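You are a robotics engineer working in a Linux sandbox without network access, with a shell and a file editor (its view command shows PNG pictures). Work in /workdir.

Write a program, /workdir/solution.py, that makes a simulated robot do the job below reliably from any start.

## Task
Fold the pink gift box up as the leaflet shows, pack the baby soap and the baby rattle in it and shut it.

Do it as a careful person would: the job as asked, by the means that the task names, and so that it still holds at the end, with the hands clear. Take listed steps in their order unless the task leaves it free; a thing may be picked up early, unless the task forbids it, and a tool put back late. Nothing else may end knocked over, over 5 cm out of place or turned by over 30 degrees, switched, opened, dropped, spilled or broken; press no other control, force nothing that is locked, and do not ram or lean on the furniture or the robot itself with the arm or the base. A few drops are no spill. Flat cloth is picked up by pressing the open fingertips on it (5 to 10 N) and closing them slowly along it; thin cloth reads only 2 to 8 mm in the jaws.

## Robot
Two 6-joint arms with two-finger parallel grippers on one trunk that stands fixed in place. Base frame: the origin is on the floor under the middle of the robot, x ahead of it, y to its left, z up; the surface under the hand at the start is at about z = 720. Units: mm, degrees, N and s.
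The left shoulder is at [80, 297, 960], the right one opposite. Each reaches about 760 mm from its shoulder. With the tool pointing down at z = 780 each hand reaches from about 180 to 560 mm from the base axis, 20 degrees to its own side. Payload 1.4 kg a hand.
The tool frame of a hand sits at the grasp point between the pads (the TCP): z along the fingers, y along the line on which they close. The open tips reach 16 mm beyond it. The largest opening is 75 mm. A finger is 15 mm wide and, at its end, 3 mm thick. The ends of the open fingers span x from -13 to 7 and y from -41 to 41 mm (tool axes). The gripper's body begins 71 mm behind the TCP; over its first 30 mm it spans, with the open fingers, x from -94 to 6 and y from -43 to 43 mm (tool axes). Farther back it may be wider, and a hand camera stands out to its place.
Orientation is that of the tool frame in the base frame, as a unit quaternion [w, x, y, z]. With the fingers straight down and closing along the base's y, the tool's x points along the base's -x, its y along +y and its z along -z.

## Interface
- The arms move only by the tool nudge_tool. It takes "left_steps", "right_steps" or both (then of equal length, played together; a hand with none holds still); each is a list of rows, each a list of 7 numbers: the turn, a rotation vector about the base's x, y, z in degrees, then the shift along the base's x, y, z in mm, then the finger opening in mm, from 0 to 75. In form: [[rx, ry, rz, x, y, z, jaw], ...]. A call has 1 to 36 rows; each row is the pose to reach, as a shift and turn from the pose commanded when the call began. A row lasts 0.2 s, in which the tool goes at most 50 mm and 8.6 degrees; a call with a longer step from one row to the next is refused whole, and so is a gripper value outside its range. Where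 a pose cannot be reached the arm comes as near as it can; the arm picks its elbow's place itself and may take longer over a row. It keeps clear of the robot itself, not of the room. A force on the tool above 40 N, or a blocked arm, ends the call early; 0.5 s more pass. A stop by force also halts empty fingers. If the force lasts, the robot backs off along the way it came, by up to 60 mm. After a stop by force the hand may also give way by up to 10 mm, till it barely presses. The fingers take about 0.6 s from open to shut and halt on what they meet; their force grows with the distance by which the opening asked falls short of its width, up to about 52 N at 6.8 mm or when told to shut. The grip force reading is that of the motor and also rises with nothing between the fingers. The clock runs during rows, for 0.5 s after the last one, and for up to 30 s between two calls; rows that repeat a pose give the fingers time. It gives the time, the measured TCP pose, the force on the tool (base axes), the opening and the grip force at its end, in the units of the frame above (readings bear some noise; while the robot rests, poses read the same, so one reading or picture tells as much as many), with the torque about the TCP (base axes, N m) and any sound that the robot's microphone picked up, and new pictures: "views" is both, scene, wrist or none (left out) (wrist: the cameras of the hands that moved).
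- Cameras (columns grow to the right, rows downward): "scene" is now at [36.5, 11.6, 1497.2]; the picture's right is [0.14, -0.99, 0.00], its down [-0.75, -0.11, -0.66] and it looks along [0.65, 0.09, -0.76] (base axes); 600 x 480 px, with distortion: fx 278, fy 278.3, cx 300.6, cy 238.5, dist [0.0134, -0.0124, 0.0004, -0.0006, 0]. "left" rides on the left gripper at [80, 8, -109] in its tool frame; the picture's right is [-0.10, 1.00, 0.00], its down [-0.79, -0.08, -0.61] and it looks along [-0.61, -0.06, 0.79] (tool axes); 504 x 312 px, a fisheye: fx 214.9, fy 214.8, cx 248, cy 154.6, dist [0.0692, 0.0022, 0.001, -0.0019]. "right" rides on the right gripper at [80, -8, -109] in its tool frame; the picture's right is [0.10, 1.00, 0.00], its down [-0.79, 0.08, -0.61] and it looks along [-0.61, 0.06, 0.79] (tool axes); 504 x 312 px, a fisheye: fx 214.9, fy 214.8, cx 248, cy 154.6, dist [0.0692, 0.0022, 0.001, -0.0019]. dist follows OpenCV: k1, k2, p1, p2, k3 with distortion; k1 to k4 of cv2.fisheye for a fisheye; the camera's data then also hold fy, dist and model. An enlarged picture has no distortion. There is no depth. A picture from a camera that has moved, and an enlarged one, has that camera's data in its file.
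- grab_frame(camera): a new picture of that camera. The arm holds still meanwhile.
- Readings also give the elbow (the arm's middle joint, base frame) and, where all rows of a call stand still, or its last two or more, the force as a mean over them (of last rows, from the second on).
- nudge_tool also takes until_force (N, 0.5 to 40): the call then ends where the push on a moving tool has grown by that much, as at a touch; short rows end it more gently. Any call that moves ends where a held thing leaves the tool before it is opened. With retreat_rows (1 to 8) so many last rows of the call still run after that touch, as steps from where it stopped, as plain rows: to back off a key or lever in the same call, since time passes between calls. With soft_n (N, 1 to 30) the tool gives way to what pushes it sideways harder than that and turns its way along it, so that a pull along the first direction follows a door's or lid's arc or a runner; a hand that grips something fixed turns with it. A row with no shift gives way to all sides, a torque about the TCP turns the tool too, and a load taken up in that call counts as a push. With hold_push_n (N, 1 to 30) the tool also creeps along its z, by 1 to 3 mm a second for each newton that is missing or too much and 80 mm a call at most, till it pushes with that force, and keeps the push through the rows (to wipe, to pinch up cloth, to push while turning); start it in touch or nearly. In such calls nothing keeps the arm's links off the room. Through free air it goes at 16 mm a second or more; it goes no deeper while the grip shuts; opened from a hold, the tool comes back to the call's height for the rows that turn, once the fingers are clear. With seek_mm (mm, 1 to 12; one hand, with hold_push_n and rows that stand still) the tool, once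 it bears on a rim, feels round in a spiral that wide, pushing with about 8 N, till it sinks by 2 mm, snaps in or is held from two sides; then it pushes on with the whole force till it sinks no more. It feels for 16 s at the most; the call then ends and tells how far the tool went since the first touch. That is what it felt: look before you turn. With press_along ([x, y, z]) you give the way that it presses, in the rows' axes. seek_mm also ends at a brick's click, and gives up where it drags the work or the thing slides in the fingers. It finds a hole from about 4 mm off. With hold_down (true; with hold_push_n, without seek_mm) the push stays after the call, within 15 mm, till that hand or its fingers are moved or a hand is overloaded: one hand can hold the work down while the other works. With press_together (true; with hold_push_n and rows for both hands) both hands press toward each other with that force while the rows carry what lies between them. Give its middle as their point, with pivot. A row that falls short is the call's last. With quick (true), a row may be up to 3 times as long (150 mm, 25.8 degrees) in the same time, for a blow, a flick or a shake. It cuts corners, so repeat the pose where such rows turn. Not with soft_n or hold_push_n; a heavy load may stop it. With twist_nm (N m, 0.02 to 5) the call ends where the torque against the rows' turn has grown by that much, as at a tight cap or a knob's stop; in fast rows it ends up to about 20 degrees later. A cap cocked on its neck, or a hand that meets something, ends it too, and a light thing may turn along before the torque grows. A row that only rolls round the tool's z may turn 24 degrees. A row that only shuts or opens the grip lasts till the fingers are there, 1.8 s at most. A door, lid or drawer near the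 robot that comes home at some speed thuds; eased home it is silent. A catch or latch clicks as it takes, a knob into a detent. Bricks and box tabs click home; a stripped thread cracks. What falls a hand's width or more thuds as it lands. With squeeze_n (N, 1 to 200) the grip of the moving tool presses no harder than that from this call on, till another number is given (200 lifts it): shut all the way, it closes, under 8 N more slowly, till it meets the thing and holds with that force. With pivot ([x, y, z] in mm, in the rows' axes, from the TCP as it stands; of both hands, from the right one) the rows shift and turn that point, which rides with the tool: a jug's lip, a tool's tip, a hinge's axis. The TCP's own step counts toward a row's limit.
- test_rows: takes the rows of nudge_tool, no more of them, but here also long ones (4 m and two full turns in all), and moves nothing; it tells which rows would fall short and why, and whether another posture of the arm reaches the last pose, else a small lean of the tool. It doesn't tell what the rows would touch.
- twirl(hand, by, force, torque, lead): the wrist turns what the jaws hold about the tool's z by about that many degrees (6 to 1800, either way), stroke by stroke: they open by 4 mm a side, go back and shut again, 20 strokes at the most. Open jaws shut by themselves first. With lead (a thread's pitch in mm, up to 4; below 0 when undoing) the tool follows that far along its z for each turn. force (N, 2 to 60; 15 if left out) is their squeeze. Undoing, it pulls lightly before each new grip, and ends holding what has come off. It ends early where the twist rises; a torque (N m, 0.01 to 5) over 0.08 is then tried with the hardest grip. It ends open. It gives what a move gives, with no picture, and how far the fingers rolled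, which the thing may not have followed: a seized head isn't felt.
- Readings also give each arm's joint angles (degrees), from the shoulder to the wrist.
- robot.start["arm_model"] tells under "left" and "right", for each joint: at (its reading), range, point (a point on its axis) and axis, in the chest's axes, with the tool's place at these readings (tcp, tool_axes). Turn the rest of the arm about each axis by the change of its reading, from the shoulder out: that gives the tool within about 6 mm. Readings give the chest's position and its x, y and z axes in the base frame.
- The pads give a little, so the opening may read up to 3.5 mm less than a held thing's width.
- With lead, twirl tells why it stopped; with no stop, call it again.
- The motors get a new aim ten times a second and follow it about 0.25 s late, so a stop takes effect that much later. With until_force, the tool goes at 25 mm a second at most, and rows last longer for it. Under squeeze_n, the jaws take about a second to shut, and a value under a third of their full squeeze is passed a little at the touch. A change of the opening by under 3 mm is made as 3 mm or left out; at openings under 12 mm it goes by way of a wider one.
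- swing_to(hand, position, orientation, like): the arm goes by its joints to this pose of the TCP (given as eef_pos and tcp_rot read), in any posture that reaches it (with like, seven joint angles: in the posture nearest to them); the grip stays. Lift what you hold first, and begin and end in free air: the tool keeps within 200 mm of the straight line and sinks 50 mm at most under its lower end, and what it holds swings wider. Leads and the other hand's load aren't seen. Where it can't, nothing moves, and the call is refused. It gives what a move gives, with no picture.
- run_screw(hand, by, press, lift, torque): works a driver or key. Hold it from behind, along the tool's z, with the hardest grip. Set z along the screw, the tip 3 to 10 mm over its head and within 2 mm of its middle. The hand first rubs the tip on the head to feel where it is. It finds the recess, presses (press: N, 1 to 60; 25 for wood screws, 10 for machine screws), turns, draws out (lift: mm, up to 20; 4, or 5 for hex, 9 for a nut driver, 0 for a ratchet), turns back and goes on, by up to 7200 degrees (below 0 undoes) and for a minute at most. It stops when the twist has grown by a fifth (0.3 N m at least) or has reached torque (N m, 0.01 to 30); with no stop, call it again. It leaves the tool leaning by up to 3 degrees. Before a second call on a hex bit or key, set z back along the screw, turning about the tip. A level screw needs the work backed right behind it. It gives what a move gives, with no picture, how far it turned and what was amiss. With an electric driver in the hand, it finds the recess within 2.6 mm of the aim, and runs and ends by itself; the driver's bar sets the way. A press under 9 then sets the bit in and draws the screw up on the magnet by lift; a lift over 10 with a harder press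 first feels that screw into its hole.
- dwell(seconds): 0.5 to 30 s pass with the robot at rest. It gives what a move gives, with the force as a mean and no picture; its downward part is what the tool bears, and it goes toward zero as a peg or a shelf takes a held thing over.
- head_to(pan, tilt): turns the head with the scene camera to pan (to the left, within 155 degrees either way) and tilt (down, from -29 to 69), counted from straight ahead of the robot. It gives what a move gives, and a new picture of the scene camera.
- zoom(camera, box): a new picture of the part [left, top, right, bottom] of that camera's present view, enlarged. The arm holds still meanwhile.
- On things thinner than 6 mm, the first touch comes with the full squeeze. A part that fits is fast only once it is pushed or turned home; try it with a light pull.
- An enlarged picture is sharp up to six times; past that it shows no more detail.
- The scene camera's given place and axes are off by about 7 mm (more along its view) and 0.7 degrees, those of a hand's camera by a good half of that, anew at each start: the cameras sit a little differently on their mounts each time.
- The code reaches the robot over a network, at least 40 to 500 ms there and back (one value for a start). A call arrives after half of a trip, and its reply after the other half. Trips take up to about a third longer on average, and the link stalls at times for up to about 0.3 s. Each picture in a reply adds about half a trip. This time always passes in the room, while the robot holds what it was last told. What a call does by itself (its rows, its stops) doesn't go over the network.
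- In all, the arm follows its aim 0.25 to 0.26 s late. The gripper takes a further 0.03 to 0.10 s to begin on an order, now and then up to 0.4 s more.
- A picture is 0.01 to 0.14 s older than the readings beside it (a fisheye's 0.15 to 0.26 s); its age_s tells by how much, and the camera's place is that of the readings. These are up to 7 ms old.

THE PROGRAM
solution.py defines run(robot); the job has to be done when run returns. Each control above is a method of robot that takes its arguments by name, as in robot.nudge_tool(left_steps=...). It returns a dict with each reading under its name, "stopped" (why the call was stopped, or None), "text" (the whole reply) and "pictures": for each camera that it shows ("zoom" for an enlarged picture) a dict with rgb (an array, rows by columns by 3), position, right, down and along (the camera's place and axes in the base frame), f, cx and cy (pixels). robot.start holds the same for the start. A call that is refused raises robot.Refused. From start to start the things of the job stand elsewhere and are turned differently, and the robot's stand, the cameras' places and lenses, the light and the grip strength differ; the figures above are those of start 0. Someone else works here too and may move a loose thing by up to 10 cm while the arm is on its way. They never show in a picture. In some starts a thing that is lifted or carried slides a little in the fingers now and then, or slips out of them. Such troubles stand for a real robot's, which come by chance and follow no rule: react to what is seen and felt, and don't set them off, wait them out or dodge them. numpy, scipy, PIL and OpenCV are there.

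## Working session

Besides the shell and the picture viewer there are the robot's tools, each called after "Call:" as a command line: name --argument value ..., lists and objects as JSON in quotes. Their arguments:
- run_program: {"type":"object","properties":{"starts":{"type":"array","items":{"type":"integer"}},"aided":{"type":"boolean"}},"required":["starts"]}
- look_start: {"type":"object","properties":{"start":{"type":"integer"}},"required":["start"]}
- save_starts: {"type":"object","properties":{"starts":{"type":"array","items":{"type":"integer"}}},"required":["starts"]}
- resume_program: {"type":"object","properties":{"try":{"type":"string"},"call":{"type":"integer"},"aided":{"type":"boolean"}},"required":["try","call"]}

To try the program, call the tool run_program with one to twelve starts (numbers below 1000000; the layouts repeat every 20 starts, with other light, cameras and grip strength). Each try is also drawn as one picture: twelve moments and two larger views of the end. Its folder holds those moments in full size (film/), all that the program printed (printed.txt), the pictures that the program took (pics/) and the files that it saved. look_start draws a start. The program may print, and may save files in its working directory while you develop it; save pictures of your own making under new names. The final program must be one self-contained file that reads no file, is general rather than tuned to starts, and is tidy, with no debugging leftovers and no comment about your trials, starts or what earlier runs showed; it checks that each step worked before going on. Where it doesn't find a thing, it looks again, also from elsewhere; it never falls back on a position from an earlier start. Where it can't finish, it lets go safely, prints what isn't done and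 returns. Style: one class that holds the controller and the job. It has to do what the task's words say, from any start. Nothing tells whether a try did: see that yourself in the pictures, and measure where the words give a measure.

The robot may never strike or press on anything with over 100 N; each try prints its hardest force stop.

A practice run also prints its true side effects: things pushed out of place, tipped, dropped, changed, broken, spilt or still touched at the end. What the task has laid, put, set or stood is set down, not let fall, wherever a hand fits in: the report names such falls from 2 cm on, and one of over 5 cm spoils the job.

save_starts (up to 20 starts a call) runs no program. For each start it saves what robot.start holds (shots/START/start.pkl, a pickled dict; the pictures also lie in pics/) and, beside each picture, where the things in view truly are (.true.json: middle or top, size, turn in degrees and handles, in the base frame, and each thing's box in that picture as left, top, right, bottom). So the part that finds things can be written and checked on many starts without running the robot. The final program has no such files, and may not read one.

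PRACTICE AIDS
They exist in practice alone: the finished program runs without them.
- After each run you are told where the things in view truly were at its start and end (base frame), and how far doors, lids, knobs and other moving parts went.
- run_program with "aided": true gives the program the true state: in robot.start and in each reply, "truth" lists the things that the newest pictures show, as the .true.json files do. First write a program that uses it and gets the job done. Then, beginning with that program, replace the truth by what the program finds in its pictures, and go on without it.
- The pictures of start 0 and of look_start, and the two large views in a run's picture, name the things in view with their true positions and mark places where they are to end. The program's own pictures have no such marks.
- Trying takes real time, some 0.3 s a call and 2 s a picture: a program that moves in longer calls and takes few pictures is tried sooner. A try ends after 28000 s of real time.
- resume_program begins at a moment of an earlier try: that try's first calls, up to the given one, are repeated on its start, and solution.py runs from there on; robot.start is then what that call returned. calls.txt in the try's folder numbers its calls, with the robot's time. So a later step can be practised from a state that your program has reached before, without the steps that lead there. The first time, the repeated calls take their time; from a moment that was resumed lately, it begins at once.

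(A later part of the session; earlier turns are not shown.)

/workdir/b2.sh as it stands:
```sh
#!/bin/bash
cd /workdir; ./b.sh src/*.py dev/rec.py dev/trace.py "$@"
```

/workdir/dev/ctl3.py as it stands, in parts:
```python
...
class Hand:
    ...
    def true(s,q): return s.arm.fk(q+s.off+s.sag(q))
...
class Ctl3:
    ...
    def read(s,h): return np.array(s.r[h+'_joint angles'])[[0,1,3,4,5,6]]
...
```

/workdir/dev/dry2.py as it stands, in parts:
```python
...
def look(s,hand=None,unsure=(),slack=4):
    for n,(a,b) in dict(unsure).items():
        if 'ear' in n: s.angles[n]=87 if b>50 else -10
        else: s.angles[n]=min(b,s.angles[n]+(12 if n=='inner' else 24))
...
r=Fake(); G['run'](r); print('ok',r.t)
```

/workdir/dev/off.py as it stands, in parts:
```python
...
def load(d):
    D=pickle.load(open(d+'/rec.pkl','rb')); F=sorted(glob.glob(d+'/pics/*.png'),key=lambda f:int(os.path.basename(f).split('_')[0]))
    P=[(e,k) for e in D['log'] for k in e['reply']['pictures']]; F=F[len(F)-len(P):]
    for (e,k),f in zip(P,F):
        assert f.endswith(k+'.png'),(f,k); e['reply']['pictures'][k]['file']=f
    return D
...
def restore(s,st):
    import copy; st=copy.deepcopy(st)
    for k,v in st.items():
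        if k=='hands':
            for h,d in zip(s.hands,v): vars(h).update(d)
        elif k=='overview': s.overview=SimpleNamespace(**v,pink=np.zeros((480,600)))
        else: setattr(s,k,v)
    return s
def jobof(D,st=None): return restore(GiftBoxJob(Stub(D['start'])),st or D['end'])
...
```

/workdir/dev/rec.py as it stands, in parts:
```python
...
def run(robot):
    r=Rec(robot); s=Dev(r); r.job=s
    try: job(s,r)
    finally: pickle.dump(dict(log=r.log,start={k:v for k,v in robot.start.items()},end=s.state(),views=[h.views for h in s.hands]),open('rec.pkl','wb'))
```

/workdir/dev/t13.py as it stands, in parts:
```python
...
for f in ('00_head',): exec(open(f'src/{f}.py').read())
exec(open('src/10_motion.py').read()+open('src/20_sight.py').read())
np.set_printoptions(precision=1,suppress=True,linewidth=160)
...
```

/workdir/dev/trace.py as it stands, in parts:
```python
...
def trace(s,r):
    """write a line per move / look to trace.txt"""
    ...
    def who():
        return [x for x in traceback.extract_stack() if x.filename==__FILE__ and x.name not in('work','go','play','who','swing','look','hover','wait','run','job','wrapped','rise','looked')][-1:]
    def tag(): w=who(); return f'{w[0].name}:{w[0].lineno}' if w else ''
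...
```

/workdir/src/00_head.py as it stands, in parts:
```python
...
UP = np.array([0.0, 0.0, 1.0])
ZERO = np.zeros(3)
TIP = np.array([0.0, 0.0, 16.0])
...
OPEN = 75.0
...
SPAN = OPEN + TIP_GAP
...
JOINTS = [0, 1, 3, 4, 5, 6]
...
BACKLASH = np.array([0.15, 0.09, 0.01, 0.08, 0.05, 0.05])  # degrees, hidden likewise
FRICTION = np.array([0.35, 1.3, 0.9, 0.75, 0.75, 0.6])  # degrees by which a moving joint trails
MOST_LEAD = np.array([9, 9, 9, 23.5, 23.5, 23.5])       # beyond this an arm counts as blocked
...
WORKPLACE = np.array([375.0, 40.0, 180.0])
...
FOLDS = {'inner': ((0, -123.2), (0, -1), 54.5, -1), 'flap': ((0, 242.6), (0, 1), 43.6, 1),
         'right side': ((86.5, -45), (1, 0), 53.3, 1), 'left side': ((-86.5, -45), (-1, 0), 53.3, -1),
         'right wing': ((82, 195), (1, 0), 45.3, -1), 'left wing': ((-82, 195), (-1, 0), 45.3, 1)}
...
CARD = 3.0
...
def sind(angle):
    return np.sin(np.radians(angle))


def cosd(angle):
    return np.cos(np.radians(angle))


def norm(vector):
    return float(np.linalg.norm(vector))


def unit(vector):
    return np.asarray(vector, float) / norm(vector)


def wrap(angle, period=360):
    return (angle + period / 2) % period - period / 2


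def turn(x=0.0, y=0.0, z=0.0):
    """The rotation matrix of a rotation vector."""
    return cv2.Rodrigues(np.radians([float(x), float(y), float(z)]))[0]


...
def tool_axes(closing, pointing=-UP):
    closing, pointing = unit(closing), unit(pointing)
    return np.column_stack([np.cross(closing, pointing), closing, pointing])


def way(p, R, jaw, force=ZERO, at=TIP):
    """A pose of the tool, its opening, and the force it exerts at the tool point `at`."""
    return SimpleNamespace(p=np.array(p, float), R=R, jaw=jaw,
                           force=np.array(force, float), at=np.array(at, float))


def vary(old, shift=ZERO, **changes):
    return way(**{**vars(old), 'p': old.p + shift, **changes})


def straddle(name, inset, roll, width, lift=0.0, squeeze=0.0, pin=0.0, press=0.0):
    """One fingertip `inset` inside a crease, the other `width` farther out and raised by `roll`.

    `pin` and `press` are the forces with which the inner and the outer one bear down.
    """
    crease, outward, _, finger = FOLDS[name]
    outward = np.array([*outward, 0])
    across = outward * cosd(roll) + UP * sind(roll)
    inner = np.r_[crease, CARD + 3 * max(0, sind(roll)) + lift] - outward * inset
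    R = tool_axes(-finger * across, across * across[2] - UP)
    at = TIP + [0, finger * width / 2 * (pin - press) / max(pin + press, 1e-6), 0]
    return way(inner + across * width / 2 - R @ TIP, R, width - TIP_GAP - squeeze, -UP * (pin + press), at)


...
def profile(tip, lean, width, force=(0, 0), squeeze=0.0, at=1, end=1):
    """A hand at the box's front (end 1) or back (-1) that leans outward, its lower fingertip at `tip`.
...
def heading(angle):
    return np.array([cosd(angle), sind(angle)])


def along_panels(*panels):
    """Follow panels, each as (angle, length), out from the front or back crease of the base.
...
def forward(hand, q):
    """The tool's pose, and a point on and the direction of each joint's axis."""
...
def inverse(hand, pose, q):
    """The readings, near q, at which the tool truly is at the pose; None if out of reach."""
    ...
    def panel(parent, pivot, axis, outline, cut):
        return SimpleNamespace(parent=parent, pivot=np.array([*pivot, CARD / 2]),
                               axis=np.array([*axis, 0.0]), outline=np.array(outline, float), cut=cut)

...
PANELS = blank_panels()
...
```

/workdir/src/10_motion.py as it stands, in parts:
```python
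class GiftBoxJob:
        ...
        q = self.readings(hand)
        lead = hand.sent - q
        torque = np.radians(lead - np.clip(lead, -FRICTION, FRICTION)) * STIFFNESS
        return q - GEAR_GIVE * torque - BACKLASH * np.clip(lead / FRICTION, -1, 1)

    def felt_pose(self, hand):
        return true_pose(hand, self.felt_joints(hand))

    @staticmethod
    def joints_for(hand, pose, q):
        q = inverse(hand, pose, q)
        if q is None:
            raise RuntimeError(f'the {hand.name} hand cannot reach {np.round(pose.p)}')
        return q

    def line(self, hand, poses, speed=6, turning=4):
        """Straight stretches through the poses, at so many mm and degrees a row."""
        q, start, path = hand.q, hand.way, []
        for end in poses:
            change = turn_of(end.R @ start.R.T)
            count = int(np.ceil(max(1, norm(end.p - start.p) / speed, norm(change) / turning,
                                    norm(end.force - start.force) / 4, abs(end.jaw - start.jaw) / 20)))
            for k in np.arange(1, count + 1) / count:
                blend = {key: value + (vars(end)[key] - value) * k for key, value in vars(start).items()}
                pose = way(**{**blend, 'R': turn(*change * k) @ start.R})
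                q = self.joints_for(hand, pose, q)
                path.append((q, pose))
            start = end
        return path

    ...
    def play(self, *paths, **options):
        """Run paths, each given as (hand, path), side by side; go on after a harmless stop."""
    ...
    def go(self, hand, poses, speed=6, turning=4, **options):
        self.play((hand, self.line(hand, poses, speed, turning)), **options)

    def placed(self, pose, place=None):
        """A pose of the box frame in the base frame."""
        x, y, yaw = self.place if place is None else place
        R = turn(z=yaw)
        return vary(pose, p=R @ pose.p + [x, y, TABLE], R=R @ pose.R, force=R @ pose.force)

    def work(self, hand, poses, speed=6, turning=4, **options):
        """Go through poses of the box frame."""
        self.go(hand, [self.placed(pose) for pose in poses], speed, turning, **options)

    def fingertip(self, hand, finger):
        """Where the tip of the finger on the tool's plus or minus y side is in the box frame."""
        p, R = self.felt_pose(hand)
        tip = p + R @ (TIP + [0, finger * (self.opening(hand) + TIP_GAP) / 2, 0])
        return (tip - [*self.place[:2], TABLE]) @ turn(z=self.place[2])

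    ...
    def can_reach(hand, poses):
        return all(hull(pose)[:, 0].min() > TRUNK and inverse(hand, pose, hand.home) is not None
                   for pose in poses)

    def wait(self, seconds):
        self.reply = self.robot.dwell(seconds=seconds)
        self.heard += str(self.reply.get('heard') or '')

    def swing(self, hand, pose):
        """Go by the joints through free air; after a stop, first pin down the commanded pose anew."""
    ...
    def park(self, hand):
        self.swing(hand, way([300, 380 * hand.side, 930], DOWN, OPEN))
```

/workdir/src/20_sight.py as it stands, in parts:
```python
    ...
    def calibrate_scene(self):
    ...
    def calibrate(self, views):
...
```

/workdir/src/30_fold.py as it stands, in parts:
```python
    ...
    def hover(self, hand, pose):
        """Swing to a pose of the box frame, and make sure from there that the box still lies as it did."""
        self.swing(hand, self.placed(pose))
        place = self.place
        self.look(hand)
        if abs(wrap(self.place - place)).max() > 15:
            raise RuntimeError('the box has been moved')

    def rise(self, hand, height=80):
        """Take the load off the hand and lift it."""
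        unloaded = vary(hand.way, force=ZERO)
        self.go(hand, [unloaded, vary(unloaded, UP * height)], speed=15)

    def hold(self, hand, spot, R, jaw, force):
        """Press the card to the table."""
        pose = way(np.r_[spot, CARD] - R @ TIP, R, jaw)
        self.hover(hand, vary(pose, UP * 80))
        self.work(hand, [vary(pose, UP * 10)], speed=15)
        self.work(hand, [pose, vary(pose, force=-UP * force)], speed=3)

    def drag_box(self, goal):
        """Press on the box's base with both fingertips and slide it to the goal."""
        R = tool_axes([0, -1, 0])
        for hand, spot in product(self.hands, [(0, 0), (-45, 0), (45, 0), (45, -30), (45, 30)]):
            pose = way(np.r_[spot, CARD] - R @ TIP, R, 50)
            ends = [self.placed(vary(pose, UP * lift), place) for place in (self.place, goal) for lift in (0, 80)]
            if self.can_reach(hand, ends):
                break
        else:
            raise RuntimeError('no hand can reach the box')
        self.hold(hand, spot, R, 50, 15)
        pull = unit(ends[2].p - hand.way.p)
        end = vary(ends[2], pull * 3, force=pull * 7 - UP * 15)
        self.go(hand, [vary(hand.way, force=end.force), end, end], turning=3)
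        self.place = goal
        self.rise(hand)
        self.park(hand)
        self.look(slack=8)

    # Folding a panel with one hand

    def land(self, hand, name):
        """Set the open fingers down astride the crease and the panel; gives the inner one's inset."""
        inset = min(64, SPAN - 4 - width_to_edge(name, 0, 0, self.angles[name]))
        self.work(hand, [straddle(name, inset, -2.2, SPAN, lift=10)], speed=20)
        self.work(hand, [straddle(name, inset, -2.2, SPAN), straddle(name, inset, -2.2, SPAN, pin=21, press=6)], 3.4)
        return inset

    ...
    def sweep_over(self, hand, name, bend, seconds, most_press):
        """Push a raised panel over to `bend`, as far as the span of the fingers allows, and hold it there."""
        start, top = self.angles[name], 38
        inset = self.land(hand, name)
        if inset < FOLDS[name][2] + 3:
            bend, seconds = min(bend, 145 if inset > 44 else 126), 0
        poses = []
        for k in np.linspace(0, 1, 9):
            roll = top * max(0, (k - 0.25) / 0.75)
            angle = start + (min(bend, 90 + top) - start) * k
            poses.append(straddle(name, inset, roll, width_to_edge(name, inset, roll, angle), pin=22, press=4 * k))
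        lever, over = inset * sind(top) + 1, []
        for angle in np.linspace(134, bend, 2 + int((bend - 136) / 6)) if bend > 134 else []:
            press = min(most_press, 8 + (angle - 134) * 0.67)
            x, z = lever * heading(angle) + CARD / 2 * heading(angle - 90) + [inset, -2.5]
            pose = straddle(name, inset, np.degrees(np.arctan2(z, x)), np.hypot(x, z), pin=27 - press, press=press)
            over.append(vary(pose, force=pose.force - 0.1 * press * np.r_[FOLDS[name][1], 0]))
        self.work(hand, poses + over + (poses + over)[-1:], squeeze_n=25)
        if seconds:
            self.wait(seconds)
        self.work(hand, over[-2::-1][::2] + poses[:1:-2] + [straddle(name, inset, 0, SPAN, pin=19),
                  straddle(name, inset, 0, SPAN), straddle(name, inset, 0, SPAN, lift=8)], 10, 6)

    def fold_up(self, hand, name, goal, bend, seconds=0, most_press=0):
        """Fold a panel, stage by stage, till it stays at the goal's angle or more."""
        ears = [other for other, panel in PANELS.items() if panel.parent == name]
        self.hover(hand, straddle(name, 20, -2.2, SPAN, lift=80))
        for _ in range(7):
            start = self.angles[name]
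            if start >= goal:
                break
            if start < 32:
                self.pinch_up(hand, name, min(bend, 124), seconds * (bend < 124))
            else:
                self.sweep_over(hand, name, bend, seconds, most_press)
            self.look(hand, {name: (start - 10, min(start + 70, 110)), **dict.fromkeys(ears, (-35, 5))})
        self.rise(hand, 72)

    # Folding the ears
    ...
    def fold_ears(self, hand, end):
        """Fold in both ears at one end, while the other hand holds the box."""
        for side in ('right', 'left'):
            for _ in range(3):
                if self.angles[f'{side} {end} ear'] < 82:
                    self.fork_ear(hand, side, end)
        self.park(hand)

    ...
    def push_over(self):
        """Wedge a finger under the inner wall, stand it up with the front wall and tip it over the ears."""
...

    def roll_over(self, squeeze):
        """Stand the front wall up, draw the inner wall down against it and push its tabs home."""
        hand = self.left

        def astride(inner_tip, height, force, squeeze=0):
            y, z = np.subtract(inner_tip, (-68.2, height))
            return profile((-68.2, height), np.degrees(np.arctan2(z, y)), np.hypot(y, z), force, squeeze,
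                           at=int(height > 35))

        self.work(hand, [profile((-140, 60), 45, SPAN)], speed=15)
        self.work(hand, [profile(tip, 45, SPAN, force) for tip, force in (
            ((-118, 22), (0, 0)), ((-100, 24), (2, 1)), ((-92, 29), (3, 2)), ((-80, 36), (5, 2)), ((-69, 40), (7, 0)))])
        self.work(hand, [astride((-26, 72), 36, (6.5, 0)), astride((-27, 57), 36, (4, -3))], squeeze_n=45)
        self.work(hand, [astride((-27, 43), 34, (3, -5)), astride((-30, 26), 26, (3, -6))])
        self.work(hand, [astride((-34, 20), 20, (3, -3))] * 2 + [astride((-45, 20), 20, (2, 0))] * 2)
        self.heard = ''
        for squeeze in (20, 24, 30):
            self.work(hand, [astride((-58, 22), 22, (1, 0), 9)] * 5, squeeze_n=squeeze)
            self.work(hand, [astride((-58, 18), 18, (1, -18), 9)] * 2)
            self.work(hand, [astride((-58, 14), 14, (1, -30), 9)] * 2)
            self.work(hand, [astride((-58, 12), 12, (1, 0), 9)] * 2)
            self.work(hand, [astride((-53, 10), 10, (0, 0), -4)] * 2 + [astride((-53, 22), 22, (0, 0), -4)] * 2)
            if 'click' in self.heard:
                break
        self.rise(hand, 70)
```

```bash
cd /workdir && cat > dev/t25.py <<'EOF'
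exec(open('dev/off.py').read())
for d in sorted(glob.glob('runs/044*'))[:3:2]:
    D=load(d); s=jobof(D); L=D['log']; n=0; print(d)
    for i,e in enumerate(L[:-1]):
        if e['call']=='nudge_tool' and 'calibrate' not in e['where'] and 'left_steps' in e['kw']:
            H=L[i+1]['state']['hands'][0]; q=np.array(e['reply']['left_joint angles'])[JOINTS]; h=s.left
            if norm(H['way'].force)==0 and ('land' in e['where'] or 'hold' in e['where'] or 'hover' in e['where']) and n<14:
                n+=1; print(i,e['where'][-5],'lead',H['sent']-q,'lag',H['lag'],'err',q-H['q'],(forward(h,q)[0]-forward(h,H['q'])[0]).round(1), ('later',(np.array(L[i+1]['reply']['left_joint angles'])[JOINTS]-q).round(1)) if L[i+1]['call']=='dwell' else '')
EOF
python3 dev/t25.py
```

```text
runs/044_start0
40 hover lead [-0.08  1.45 -1.65 -0.43 -0.57  1.51] lag [ 0.35  1.3  -0.9  -0.75 -0.75  0.6 ] err [ 0.58 -0.06  0.74 -0.4  -0.23 -0.86] [-4.2 -2.7 -2.3] ('later', array([ 0.2,  0.1, -0.5, -0.1,  0. ,  1.2]))
121 hover lead [ 0.35  1.4  -1.59 -1.08 -0.57  1.85] lag [ 0.35  1.3  -0.9  -0.75 -0.75  0.6 ] err [ 0.15 -0.01  0.68  0.25 -0.23 -1.2 ] [-5.6  0.9 -1.8] ('later', array([ 0.3,  0.2, -0.5, -0.5,  0. ,  1.3]))
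134 hover lead [ 0.38 -1.49  1.04 -0.87 -0.59 -1.92] lag [ 0.35 -1.3   0.9  -0.75 -0.75 -0.6 ] err [ 0.12  0.1  -0.13  0.04 -0.21  1.27] [-1.6 -1.1 -0.2] ('later', array([ 0.1, -0.2,  0.4, -0.5,  0. , -1.5]))
runs/044_start15
40 hover lead [ 0.24  1.39 -1.28 -0.82 -0.21  1.94] lag [ 0.35  1.3  -0.9  -0.75 -0.75  0.6 ] err [ 0.26 -0.    0.37 -0.01 -0.59 -1.29] [-4.5 -0.5 -1. ] ('later', array([ 0.2,  0.1, -0.3, -0.3,  0. ,  1.3]))
53 hover lead [ 0.28  1.2  -1.2  -0.69 -0.28  1.94] lag [ 0.35  1.3  -0.9  -0.75 -0.75  0.6 ] err [ 0.22  0.19  0.29 -0.14 -0.52 -1.29] [-3.6 -0.6 -2.1] ('later', array([ 0.1,  0.1, -0.2, -0.1,  0. ,  1.3]))
66 hover lead [ 0.29  1.38 -1.44 -0.63 -0.28  2.01] lag [ 0.35  1.3  -0.9  -0.75 -0.75  0.6 ] err [ 0.21  0.01  0.53 -0.2  -0.52 -1.36] [-4.2 -0.1 -1.9] ('later', array([ 0.1,  0.1, -0.3, -0.1,  0. ,  1.4]))
149 hover lead [ 0.7   0.89  0.46 -0.98 -0.33  2.24] lag [ 0.35  1.3   0.9  -0.75 -0.75  0.6 ] err [-0.2   0.5   0.45  0.15 -0.47 -1.59] [-5.2  2.4 -3.6] ('later', array([ 0.2,  0. ,  0. , -0.6,  0. ,  1.6]))
162 hover lead [ 0.33  1.17 -1.19 -0.56 -0.56 -2.01] lag [ 0.35  1.3  -0.9  -0.75 -0.75 -0.6 ] err [ 0.17  0.22  0.28 -0.27 -0.24  1.36] [-3.  -0.4 -2.3] ('later', array([ 0.1,  0. , -0.2,  0. ,  0. , -1.3]))
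214 hover lead [-0.34  1.12 -0.46  1.08 -0.77 -1.79] lag [-0.35  1.3  -0.9   0.75 -0.75 -0.6 ] err [-0.16  0.27 -0.45 -0.25 -0.03  1.14] [ 2.2 -0.7 -0.4] ('later', array([-0.2,  0.2, -0.1,  0.9, -0.1, -0.9]))
260 hover lead [-0.31 -1.15  0.66 -0.83 -0.66  0.88] lag [-0.35 -1.3   0.9  -0.75 -0.75  0.6 ] err [-0.19 -0.24  0.25 -0.   -0.14 -0.23] [-0.6  1.1  0.3] ('later', array([-0.1,  0. ,  0. ,  0. , -0.2,  0. ]))
```

```bash
cd /workdir && cat > dev/t26.py <<'EOF'
exec(open('dev/off.py').read())
import sys
for d in sorted(glob.glob(f'runs/{sys.argv[1]}*')):
    D=load(d); L=D['log']; out=[]
    s=jobof(D)
    for i,e in enumerate(L[:-1]):
        if e['call']=='nudge_tool' and 'land' in e['where']:
            restore(s,L[i+1]['state']); s.reply=e['reply']; h=s.left if 'left_steps' in e['kw'] else s.right
            p,R=s.felt_pose(h); out.append(((p+R@TIP-h.way.p-h.way.R@TIP)@turn(z=s.place[2])).round().astype(int).tolist())
    print(d[5:],' '.join(f'{a}>{b}' for a,b in zip(out[::2],out[1::2])).replace(', ',','))
EOF
python3 dev/t26.py 044; python3 - <<'EOF'
exec(open('/workdir/dev/off.py').read())
D=load('/workdir/runs/044_start0'); s=jobof(D); h=s.left; print(h.limits,h.q,h.error)
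for pl in([375,40,180],[385,49,178],[390,40,180],[375,55,180],[375,40,174],[375,40,186]):
  s.place=np.array(pl,float)
  for name in('right side','left side'):
    o=[]
    for inset,roll,w in((20,36,60),(47,38,37),(47,42,30),(60,38,47),(60,40,30),(60,33,27)):
        q=inverse(h,s.placed(straddle(name,inset,roll,w)),h.home); o.append(None if q is None else q.round().astype(int).tolist())
    print(pl,name,o[0],o[2],o[4])
EOF
```

```text
044_start0 [7,0,12]>[6,-6,-2] [5,-6,11]>[10,-6,-3] [3,-2,14]>[8,-5,-2] [-1,-1,13]>[9,-5,-3] [2,-1,13]>[38,-5,-14]
044_start13 [6,3,14]>[6,-3,-2] [7,-5,10]>[12,-5,-1] [5,-5,12]>[10,-6,-2] [4,-4,14]>[11,-5,-1]
044_start15 [6,-1,11]>[6,-6,-4] [1,-6,12]>[8,-5,-3] [0,-2,12]>[6,-6,-4] [0,-2,12]>[7,-7,-4] [1,-2,12]>[35,-6,-15] [0,1,13]>[32,-6,-17] [-1,-1,12]>[35,-6,-13] [1,-3,14]>[-1,-4,-6] [-3,0,14]>[0,-2,-5] [-3,0,14]>[0,-3,-5] [1,-1,13]>[-26,-4,-15] [-3,0,14]>[-27,-2,-12]
044_start4 [5,3,13]>[5,-3,-4]
044_start8 [5,3,12]>[4,-3,-2] [5,-5,10]>[10,-2,-2] [3,-3,14]>[9,-3,-2]
044_start9 [7,3,14]>[6,-3,-1] [6,-5,9]>[10,-4,-2] [4,-3,13]>[10,-6,-3]
[[-147.  -87.    3.  -87.    3. -117.]
 [ 172.  117.  174.   87.  177.  117.]] [ 44.99  38.52 113.96  26.51  91.12 -46.66] [ 0.09 -0.36 -0.   -0.49  0.09 -0.1   0.68 -1.44 -1.07 -0.25  0.12 -0.02]
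[375, 40, 180] right side [38, 60, 78, 73, 68, -58] None None
[375, 40, 180] left side [41, 44, 111, -3, 112, -55] [47, 42, 123, -17, 119, -51] [48, 41, 124, -14, 118, -50]
[385, 49, 178] right side [36, 61, 76, 75, 70, -61] None None
[385, 49, 178] left side [39, 44, 111, -5, 110, -59] [44, 42, 124, -20, 117, -56] [45, 41, 125, -17, 116, -54]
[390, 40, 180] right side [37, 62, 73, 76, 69, -59] None None
[390, 40, 180] left side [39, 45, 108, -2, 112, -56] [45, 43, 121, -16, 118, -53] [46, 42, 122, -14, 117, -51]
[375, 55, 180] right side [36, 58, 82, 72, 69, -59] None None
[375, 55, 180] left side [39, 42, 114, -6, 112, -56] [45, 41, 126, -20, 118, -53] [46, 40, 127, -17, 117, -51]
[375, 40, 174] right side [38, 60, 77, 75, 71, -63] None None
[375, 40, 174] left side [41, 43, 112, -6, 109, -61] [46, 42, 125, -22, 115, -58] [47, 40, 127, -19, 115, -56]
[375, 40, 186] right side [38, 59, 80, 70, 66, -52] None None
[375, 40, 186] left side [41, 44, 110, 0, 115, -49] [47, 43, 121, -11, 122, -45] [48, 42, 121, -9, 121, -43]
```

```bash
cd /workdir && python3 - <<'EOF'
p='src/10_motion.py'; t=open(p).read()
a=t.index('    @staticmethod\n    def joints_for'); b=t.index('    def line(')
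t=t[:a]+'''    @staticmethod
    def joints_for(hand, pose, q):
        """The readings for a pose; at the end of a joint's range the hand tips about its fingertips."""
        for pitch in sorted(range(-21, 22, 3), key=abs):
            found = inverse(hand, pitched(pose, pitch), q)
            if found is not None:
                return found
        raise RuntimeError(f'the {hand.name} hand cannot reach {np.round(pose.p)}')

'''+t[b:]
open(p,'w').write(t)
p='src/00_head.py'; t=open(p).read()
t=t.replace('''def straddle(''','''def pitched(pose, angle):
    """The pose tipped about the line through the fingertips."""
    R = pose.R @ turn(y=angle)
    return vary(pose, (pose.R - R) @ TIP, R=R)


def straddle(''',1)
t=t.replace("FRICTION = np.array([0.35, 1.3, 0.9, 0.75, 0.75, 0.6])","FRICTION = np.array([0.27, 1.22, 0.85, 0.65, 0.67, 0.58])")
open(p,'w').write(t)
p='src/30_fold.py'; t=open(p).read()
a=t.index('    def drag_box('); b=t.index('    # Folding a panel with one hand')
t=t[:a]+'''    def drag_box(self, goal):
        """Press on the box's base with both fingertips, slide it to the goal and turn it there."""
        R, jaw = tool_axes([0, -1, 0]), OPEN if self.angles['front'] < 45 else 56
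        places = self.place, np.r_[goal[:2], self.place[2]], goal
        for hand, spot in product(self.hands, [(0, 0), (-40, 0), (40, 0), (40, -20), (40, 20)]):
            pose = way(np.r_[spot, CARD] - R @ TIP, R, jaw, -UP * 20)
            if self.can_reach(hand, [self.placed(vary(pose, UP * lift), place)
                                     for place in places[::2] for lift in (0, 80)]):
                break
        else:
            raise RuntimeError('no hand can reach the box')
        self.hold(hand, spot, R, jaw, 15)
        start, end = hand.way, self.placed(pose, goal)
        if norm(end.p - start.p) > 8:
            pull = 6 * unit(end.p - start.p)
            slid = vary(start, p=end.p + pull, force=start.force + pull)
            self.go(hand, [vary(start, force=slid.force), slid, slid, vary(end, R=start.R)])
        self.go(hand, [end] * 3, turning=2)
        self.place = goal
        self.rise(hand)
        self.park(hand)
        self.look(slack=8)

'''+t[b:]
t=t.replace('''        ears = [other for other, panel in PANELS.items() if panel.parent == name]
''','''        ears = [other for other, panel in PANELS.items() if panel.parent == name]
''').replace('''            else:
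                self.sweep_over(hand, name, bend, seconds, most_press)
            self.look(hand, {name: (start - 10, min(start + 70, 110)), **dict.fromkeys(ears, (-35, 5))})
''','''            elif self.sweep_over(hand, name, bend, seconds, most_press):
                bend, most_press = bend + 4, most_press + 2.5
            unsure = dict.fromkeys(ears * (start > 55), (-50, 5))
            self.look(hand, {name: (start - 10, min(start + 70, 110)), **unsure})
''').replace('''        """Push a raised panel over to `bend`, as far as the span of the fingers allows, and hold it there."""
        start, top = self.angles[name], 38
        inset = self.land(hand, name)
        if inset < FOLDS[name][2] + 3:
            bend, seconds = min(bend, 145 if inset > 44 else 126), 0
''','''        """Push a raised panel over to `bend` and hold it; tells whether the fingers' span allowed that."""
        start, top = self.angles[name], 38
        inset = self.land(hand, name)
        in_full = inset > FOLDS[name][2] + 2 or bend < 127
        if not in_full:
            bend, seconds = min(bend, 145 if inset > 44 else 126), 0
''').replace('''straddle(name, inset, 0, SPAN, lift=8)], 10, 6)
''','''straddle(name, inset, 0, SPAN, lift=8)], 10, 6)
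        return in_full
''').replace("def roll_over(self, squeeze):","def roll_over(self):")
t+='''    # Raising the back wall and the lid

    def lift_lid(self):
        """Take the lid by its flap and lift it, so that a finger fits under it afterwards."""
        hand, flap = self.right, self.angles['flap']

        def grip(back, width, lift=0, force=0):
            lean = max(-18, 90 - back - flap)
            point, _, normal = along_panels((back, 175.9), (90 - back - lean, 22 + lift))
            return profile(point - normal * width / 2, lean, width, force * heading(90 - back), at=0, end=-1)

        start = self.angles['back']
        self.hover(hand, grip(start, 35, 45))
        self.work(hand, [grip(start, 35), grip(start, 2.4), grip(start, 2.4)], speed=12, squeeze_n=25)
        self.work(hand, [grip(back, 2.4, force=0.7 + back / 90) for back in np.r_[np.linspace(start, 50, 6), [50] * 3]],
                  16, 6)
        self.work(hand, [grip(35, 2.4), grip(20, 2.4), grip(20, 35), grip(20, 35, 45)], 16, 6)
        self.work(hand, [profile((-290, 140), 20, 5.2, end=-1)], speed=20)
        self.look(hand, {'back': (0, 45)})

    def raise_back(self):
        """Wedge the fingers under the lid and push it up till the back wall meets the ears."""
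        hand, start, lid = self.right, self.angles['back'], self.angles['lid']

        def fingers(upper_tip, force):
            return profile(upper_tip - 5.2 * heading(55), 55, 5.2, force, at=0, end=-1)

        def wedge(back, overlap, force, gap=0):
            tip = along_panels((back, 53.1), (lid, 122.8))[0] - overlap * heading(126) - 3 * heading(36) - [gap, 0]
            return fingers(np.maximum(tip, [-np.inf, 8.5]), force * heading(36))

        def push(back, force, bent=0, gap=0):
            point, _, normal = along_panels((back, 53.1), (lid + bent, 85))
            return fingers(point - normal * (3 + gap), force * normal)

        self.swing(hand, self.placed(vary(wedge(start, 16, 0, 45), UP * 50)))
        self.work(hand, [wedge(start, 16, 0, 25), wedge(start, 16, 0)], speed=8)
        self.work(hand, [wedge(start + 6, 20, 1), wedge(start + 14, 26, 1.4), wedge(max(40, start + 20), 33, 1.6),
                         wedge(max(54, start + 25), 33, 1.8)], speed=8)
        self.work(hand, [push(back, 2.2) for back in (65, 75, 85, 90)] + [push(90, 2.6, bent=8)], speed=10)
        self.wait(5)
        self.work(hand, [push(80, 1.5), push(65, 0.5), push(54, 0), push(44, 0, gap=50)], speed=12)

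    def clamp_front(self):
        """Grip the front wall and bear down, against the tipping that raising the lid brings."""
        def astride(height, width, **more):
            return profile((-63.3 - width / 2, height), 0, width, **more)

        self.hover(self.left, astride(85, 36))
        self.work(self.left, [astride(22, 36)], speed=15)
        self.work(self.left, [astride(22, 10, squeeze=9)] * 2, squeeze_n=40)
        self.work(self.left, [vary(astride(22, 10, squeeze=9, force=(0, -10)), at=TIP - [0, 45, 0])])

    def unclamp(self, hand):
        unloaded = vary(hand.way, force=ZERO)
        self.go(hand, [unloaded, unloaded, vary(unloaded, jaw=36)])
        self.rise(hand, 70)

'''
open(p,'w').write(t)
open('src/45_shut.py','w').write('''    # Shutting the lid

    @staticmethod
    def on_lid(back, lid, along, press=0.0, drag=0.0, at=-1.0, gap=0.0, heel=0.0):
        """The open right hand with its front fingertip `along` the lid and the other raised by `heel`."""
        point, outward, normal = along_panels((back, 53.1), (lid, along))
        lean = min(55, 180 - back - lid - heel)
        return profile(point - normal * (2 + gap) - SPAN * heading(lean), lean, SPAN,
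                       press * normal + drag * outward, at=at, end=-1)

    def lower_lid(self):
        """With the left hand as a stop at the front wall, push the lid over till its wings are in."""
        left, right, lid = self.left, self.right, self.angles['lid']
        stop = profile((-71, 45.5), 62, 14, at=-1)
        self.hover(left, vary(stop, [0, -35, 45]))
        self.work(left, [vary(stop, [0, -20, 6])], speed=15)
        self.work(left, [vary(stop, UP * 6)] * 2 + [stop, vary(stop, force=[0, 4, -22])], speed=3)
        self.swing(right, self.placed(self.on_lid(54, lid, 72, gap=45)))
        self.work(right, [self.on_lid(54, lid, 72)], speed=12)
        self.work(left, [vary(stop, force=[0, 7, -22])])
        self.work(right, [self.on_lid(back, max(lid, bent), 72, press, heel=4)
                          for back, bent, press in ((65, 5, 1), (75, 10, 1.5), (85, 16, 2), (90, 22, 2.4))])
        self.work(right, [self.on_lid(90, angle, 66.5 + angle / 4, 3, 1, heel=4) for angle in (30, 40, 50, 58)])
        _, y, z = self.fingertip(right, -1)
        along = 81 + np.clip(8 - (66.7 - y) * sind(58) - (z - 54.7) * cosd(58), -5, 15)
        self.work(right, [self.on_lid(90, 60, along, 3, 1, heel=heel) for heel in (4, 0)])
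        self.work(right, [self.on_lid(90, 60, along, 6, at=0), self.pin_lid(60, 0)])
        self.angles.update(back=90, lid=60)
        self.work(left, [vary(stop, force=[0, 4, -12]), stop, vary(stop, [0, -45, 12]), vary(stop, [0, -50, 55])], 12)

    def pin_lid(self, lid, flap):
        """The right hand pins the box at the lid's hinge, the harder the farther the flap is bent."""
        press = np.interp(flap, [80, 104], [9, 19])
        return self.on_lid(90, lid, 84, press, np.interp(flap, [80, 104], [-2, -1]), 1 - 4.4 / press)

    def tuck_flap(self):
        """Bend the flap under with the left hand while the right lowers it past the front wall."""
        left, right, rest, lean = self.left, self.right, self.angles['flap'], 62

        def tuck(lid, flap, gap=0, share=1.0):
            point, _, normal = (v * [-1, 1] for v in along_panels((90, 53.1), (lid, 122.8), (flap, 36)))
            slope, ahead = lid + flap - 90, np.interp(flap, [rest, 80, 95, 104], [5, 14, 10, 0])
            force = share * 0.17 * np.clip(flap - rest, 0, 0.4 * flap + 9) / cosd(ahead) * heading(slope + ahead - 90)
            tip = point - 3 * normal - np.interp(slope - lean, [-8, 8], [0, 5.2]) * heading(lean)
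            return profile(tip - gap * heading(lean - 90), lean, 5.2, force, at=0)

        def together(tucks, pins):
            self.play((left, self.line(left, map(self.placed, tucks), 99, 99)),
                      (right, self.line(right, map(self.placed, pins), 99, 99)))

        self.work(left, [vary(tuck(60, rest, 20), UP * 10), vary(tuck(60, rest), UP * 4)], speed=12)
        for low, high in ((rest, 75), (75, 90), (90, 104)):
            flaps = np.linspace(low, high, 6)[1:]
            together([tuck(60, flap) for flap in flaps], [self.pin_lid(60, flap) for flap in flaps])
        for lids in np.split(np.linspace(61.5, 72, 8), 2):
            together([tuck(lid, 104.5) for lid in lids], [self.pin_lid(lid, 104) for lid in lids])
        together([tuck(72, 100, 3, share) for share in (0.7, 0.4, 0.1)]
                 + [vary(tuck(72, 100, gap, 0), UP * gap * 0.4) for gap in (12, 25, 45)],
                 [self.pin_lid(74, flap) for flap in (98, 90, 80, 80, 80, 80)])
        self.angles.update(lid=74, flap=98)

    def press_lid(self):
        self.work(self.right, [self.on_lid(90, lid, 84, 11, at=0) for lid in (78, 84, 90, 90)])
        self.work(self.right, [self.on_lid(90, 90, 84), self.on_lid(90, 90, 84, gap=70)], speed=10)
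        self.angles.update(lid=90, flap=90)

''')
p='dev/trace.py'; t=open(p).read()
t=t.replace("'rise','looked')","'rise','looked','tag','together')")
open(p,'w').write(t)
p='dev/rec.py'; t=open(p).read()
t=t.replace("    try: job(s,r)\n","    try: job(s,r)\n    except Exception as e: print('FAIL',r.n,repr(e),[f'{x.name}:{x.lineno}' for x in traceback.extract_tb(e.__traceback__)][1:])\n")
open(p,'w').write(t)
EOF
cat > dev/j2.py <<'EOF'
def job(s,r):
    trace(s,r); L,R=s.hands
    def centre():
        for _ in range(3):
            if abs(wrap(s.place-WORKPLACE)/[12,12,4]).max()>1: s.drag_box(WORKPLACE)
    s.calibrate_scene(); s.calibrate(4); centre()
    s.calibrate(11); s.look()
    s.fold_up(L,'inner',7,124)
    for n in('right side','left side'): s.fold_up(L,n,88,158,6,17)
    s.hold(L,(20,-86),turn(x=20)@tool_axes([0,-1,0]),4,18); s.fold_ears(R,'back'); s.rise(L); s.park(L)
    s.hold(R,(0,200),tool_axes([0,-1,0]),75,16); s.fold_ears(L,'front'); s.rise(R); s.park(R); s.look()
    s.hold(R,(11,22),turn(z=14)@tool_axes([-1,0,0])@turn(y=28),4,20)
    s.push_over(); s.roll_over(); s.rise(R); s.park(R); s.park(L)
    if 'click' not in s.heard: raise RuntimeError('no click')
    s.angles.update(front=90,top=82,inner=98); s.angles.update({n:90 for n in PANELS if 'side' in n or 'front ear' in n}); s.look(); centre()
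    for n in('right wing','left wing'): s.fold_up(R,n,88,158,5,10)
    s.fold_up(R,'flap',55,107,7); s.park(R); s.look(); centre()
    s.clamp_front(); s.lift_lid(); s.raise_back(); s.unclamp(L); s.park(L); s.park(R); s.look(None,{'back':(25,65)})
    s.lower_lid(); s.look(L,{'flap':(40,80)}); s.tuck_flap(); s.look(L,{'flap':(50,110)})
    if r.true.get('flap',99)>90: s.press_lid()
    s.park(L); s.park(R); s.look(); s.wait(10); s.look()
EOF
./b2.sh dev/j2.py; python3 dev/dry2.py 429 115 178 && python3 dev/dry2.py 467 -39 151 | tail -1
```

```text
ok 586.4000000000002
ok 591.6000000000001
```

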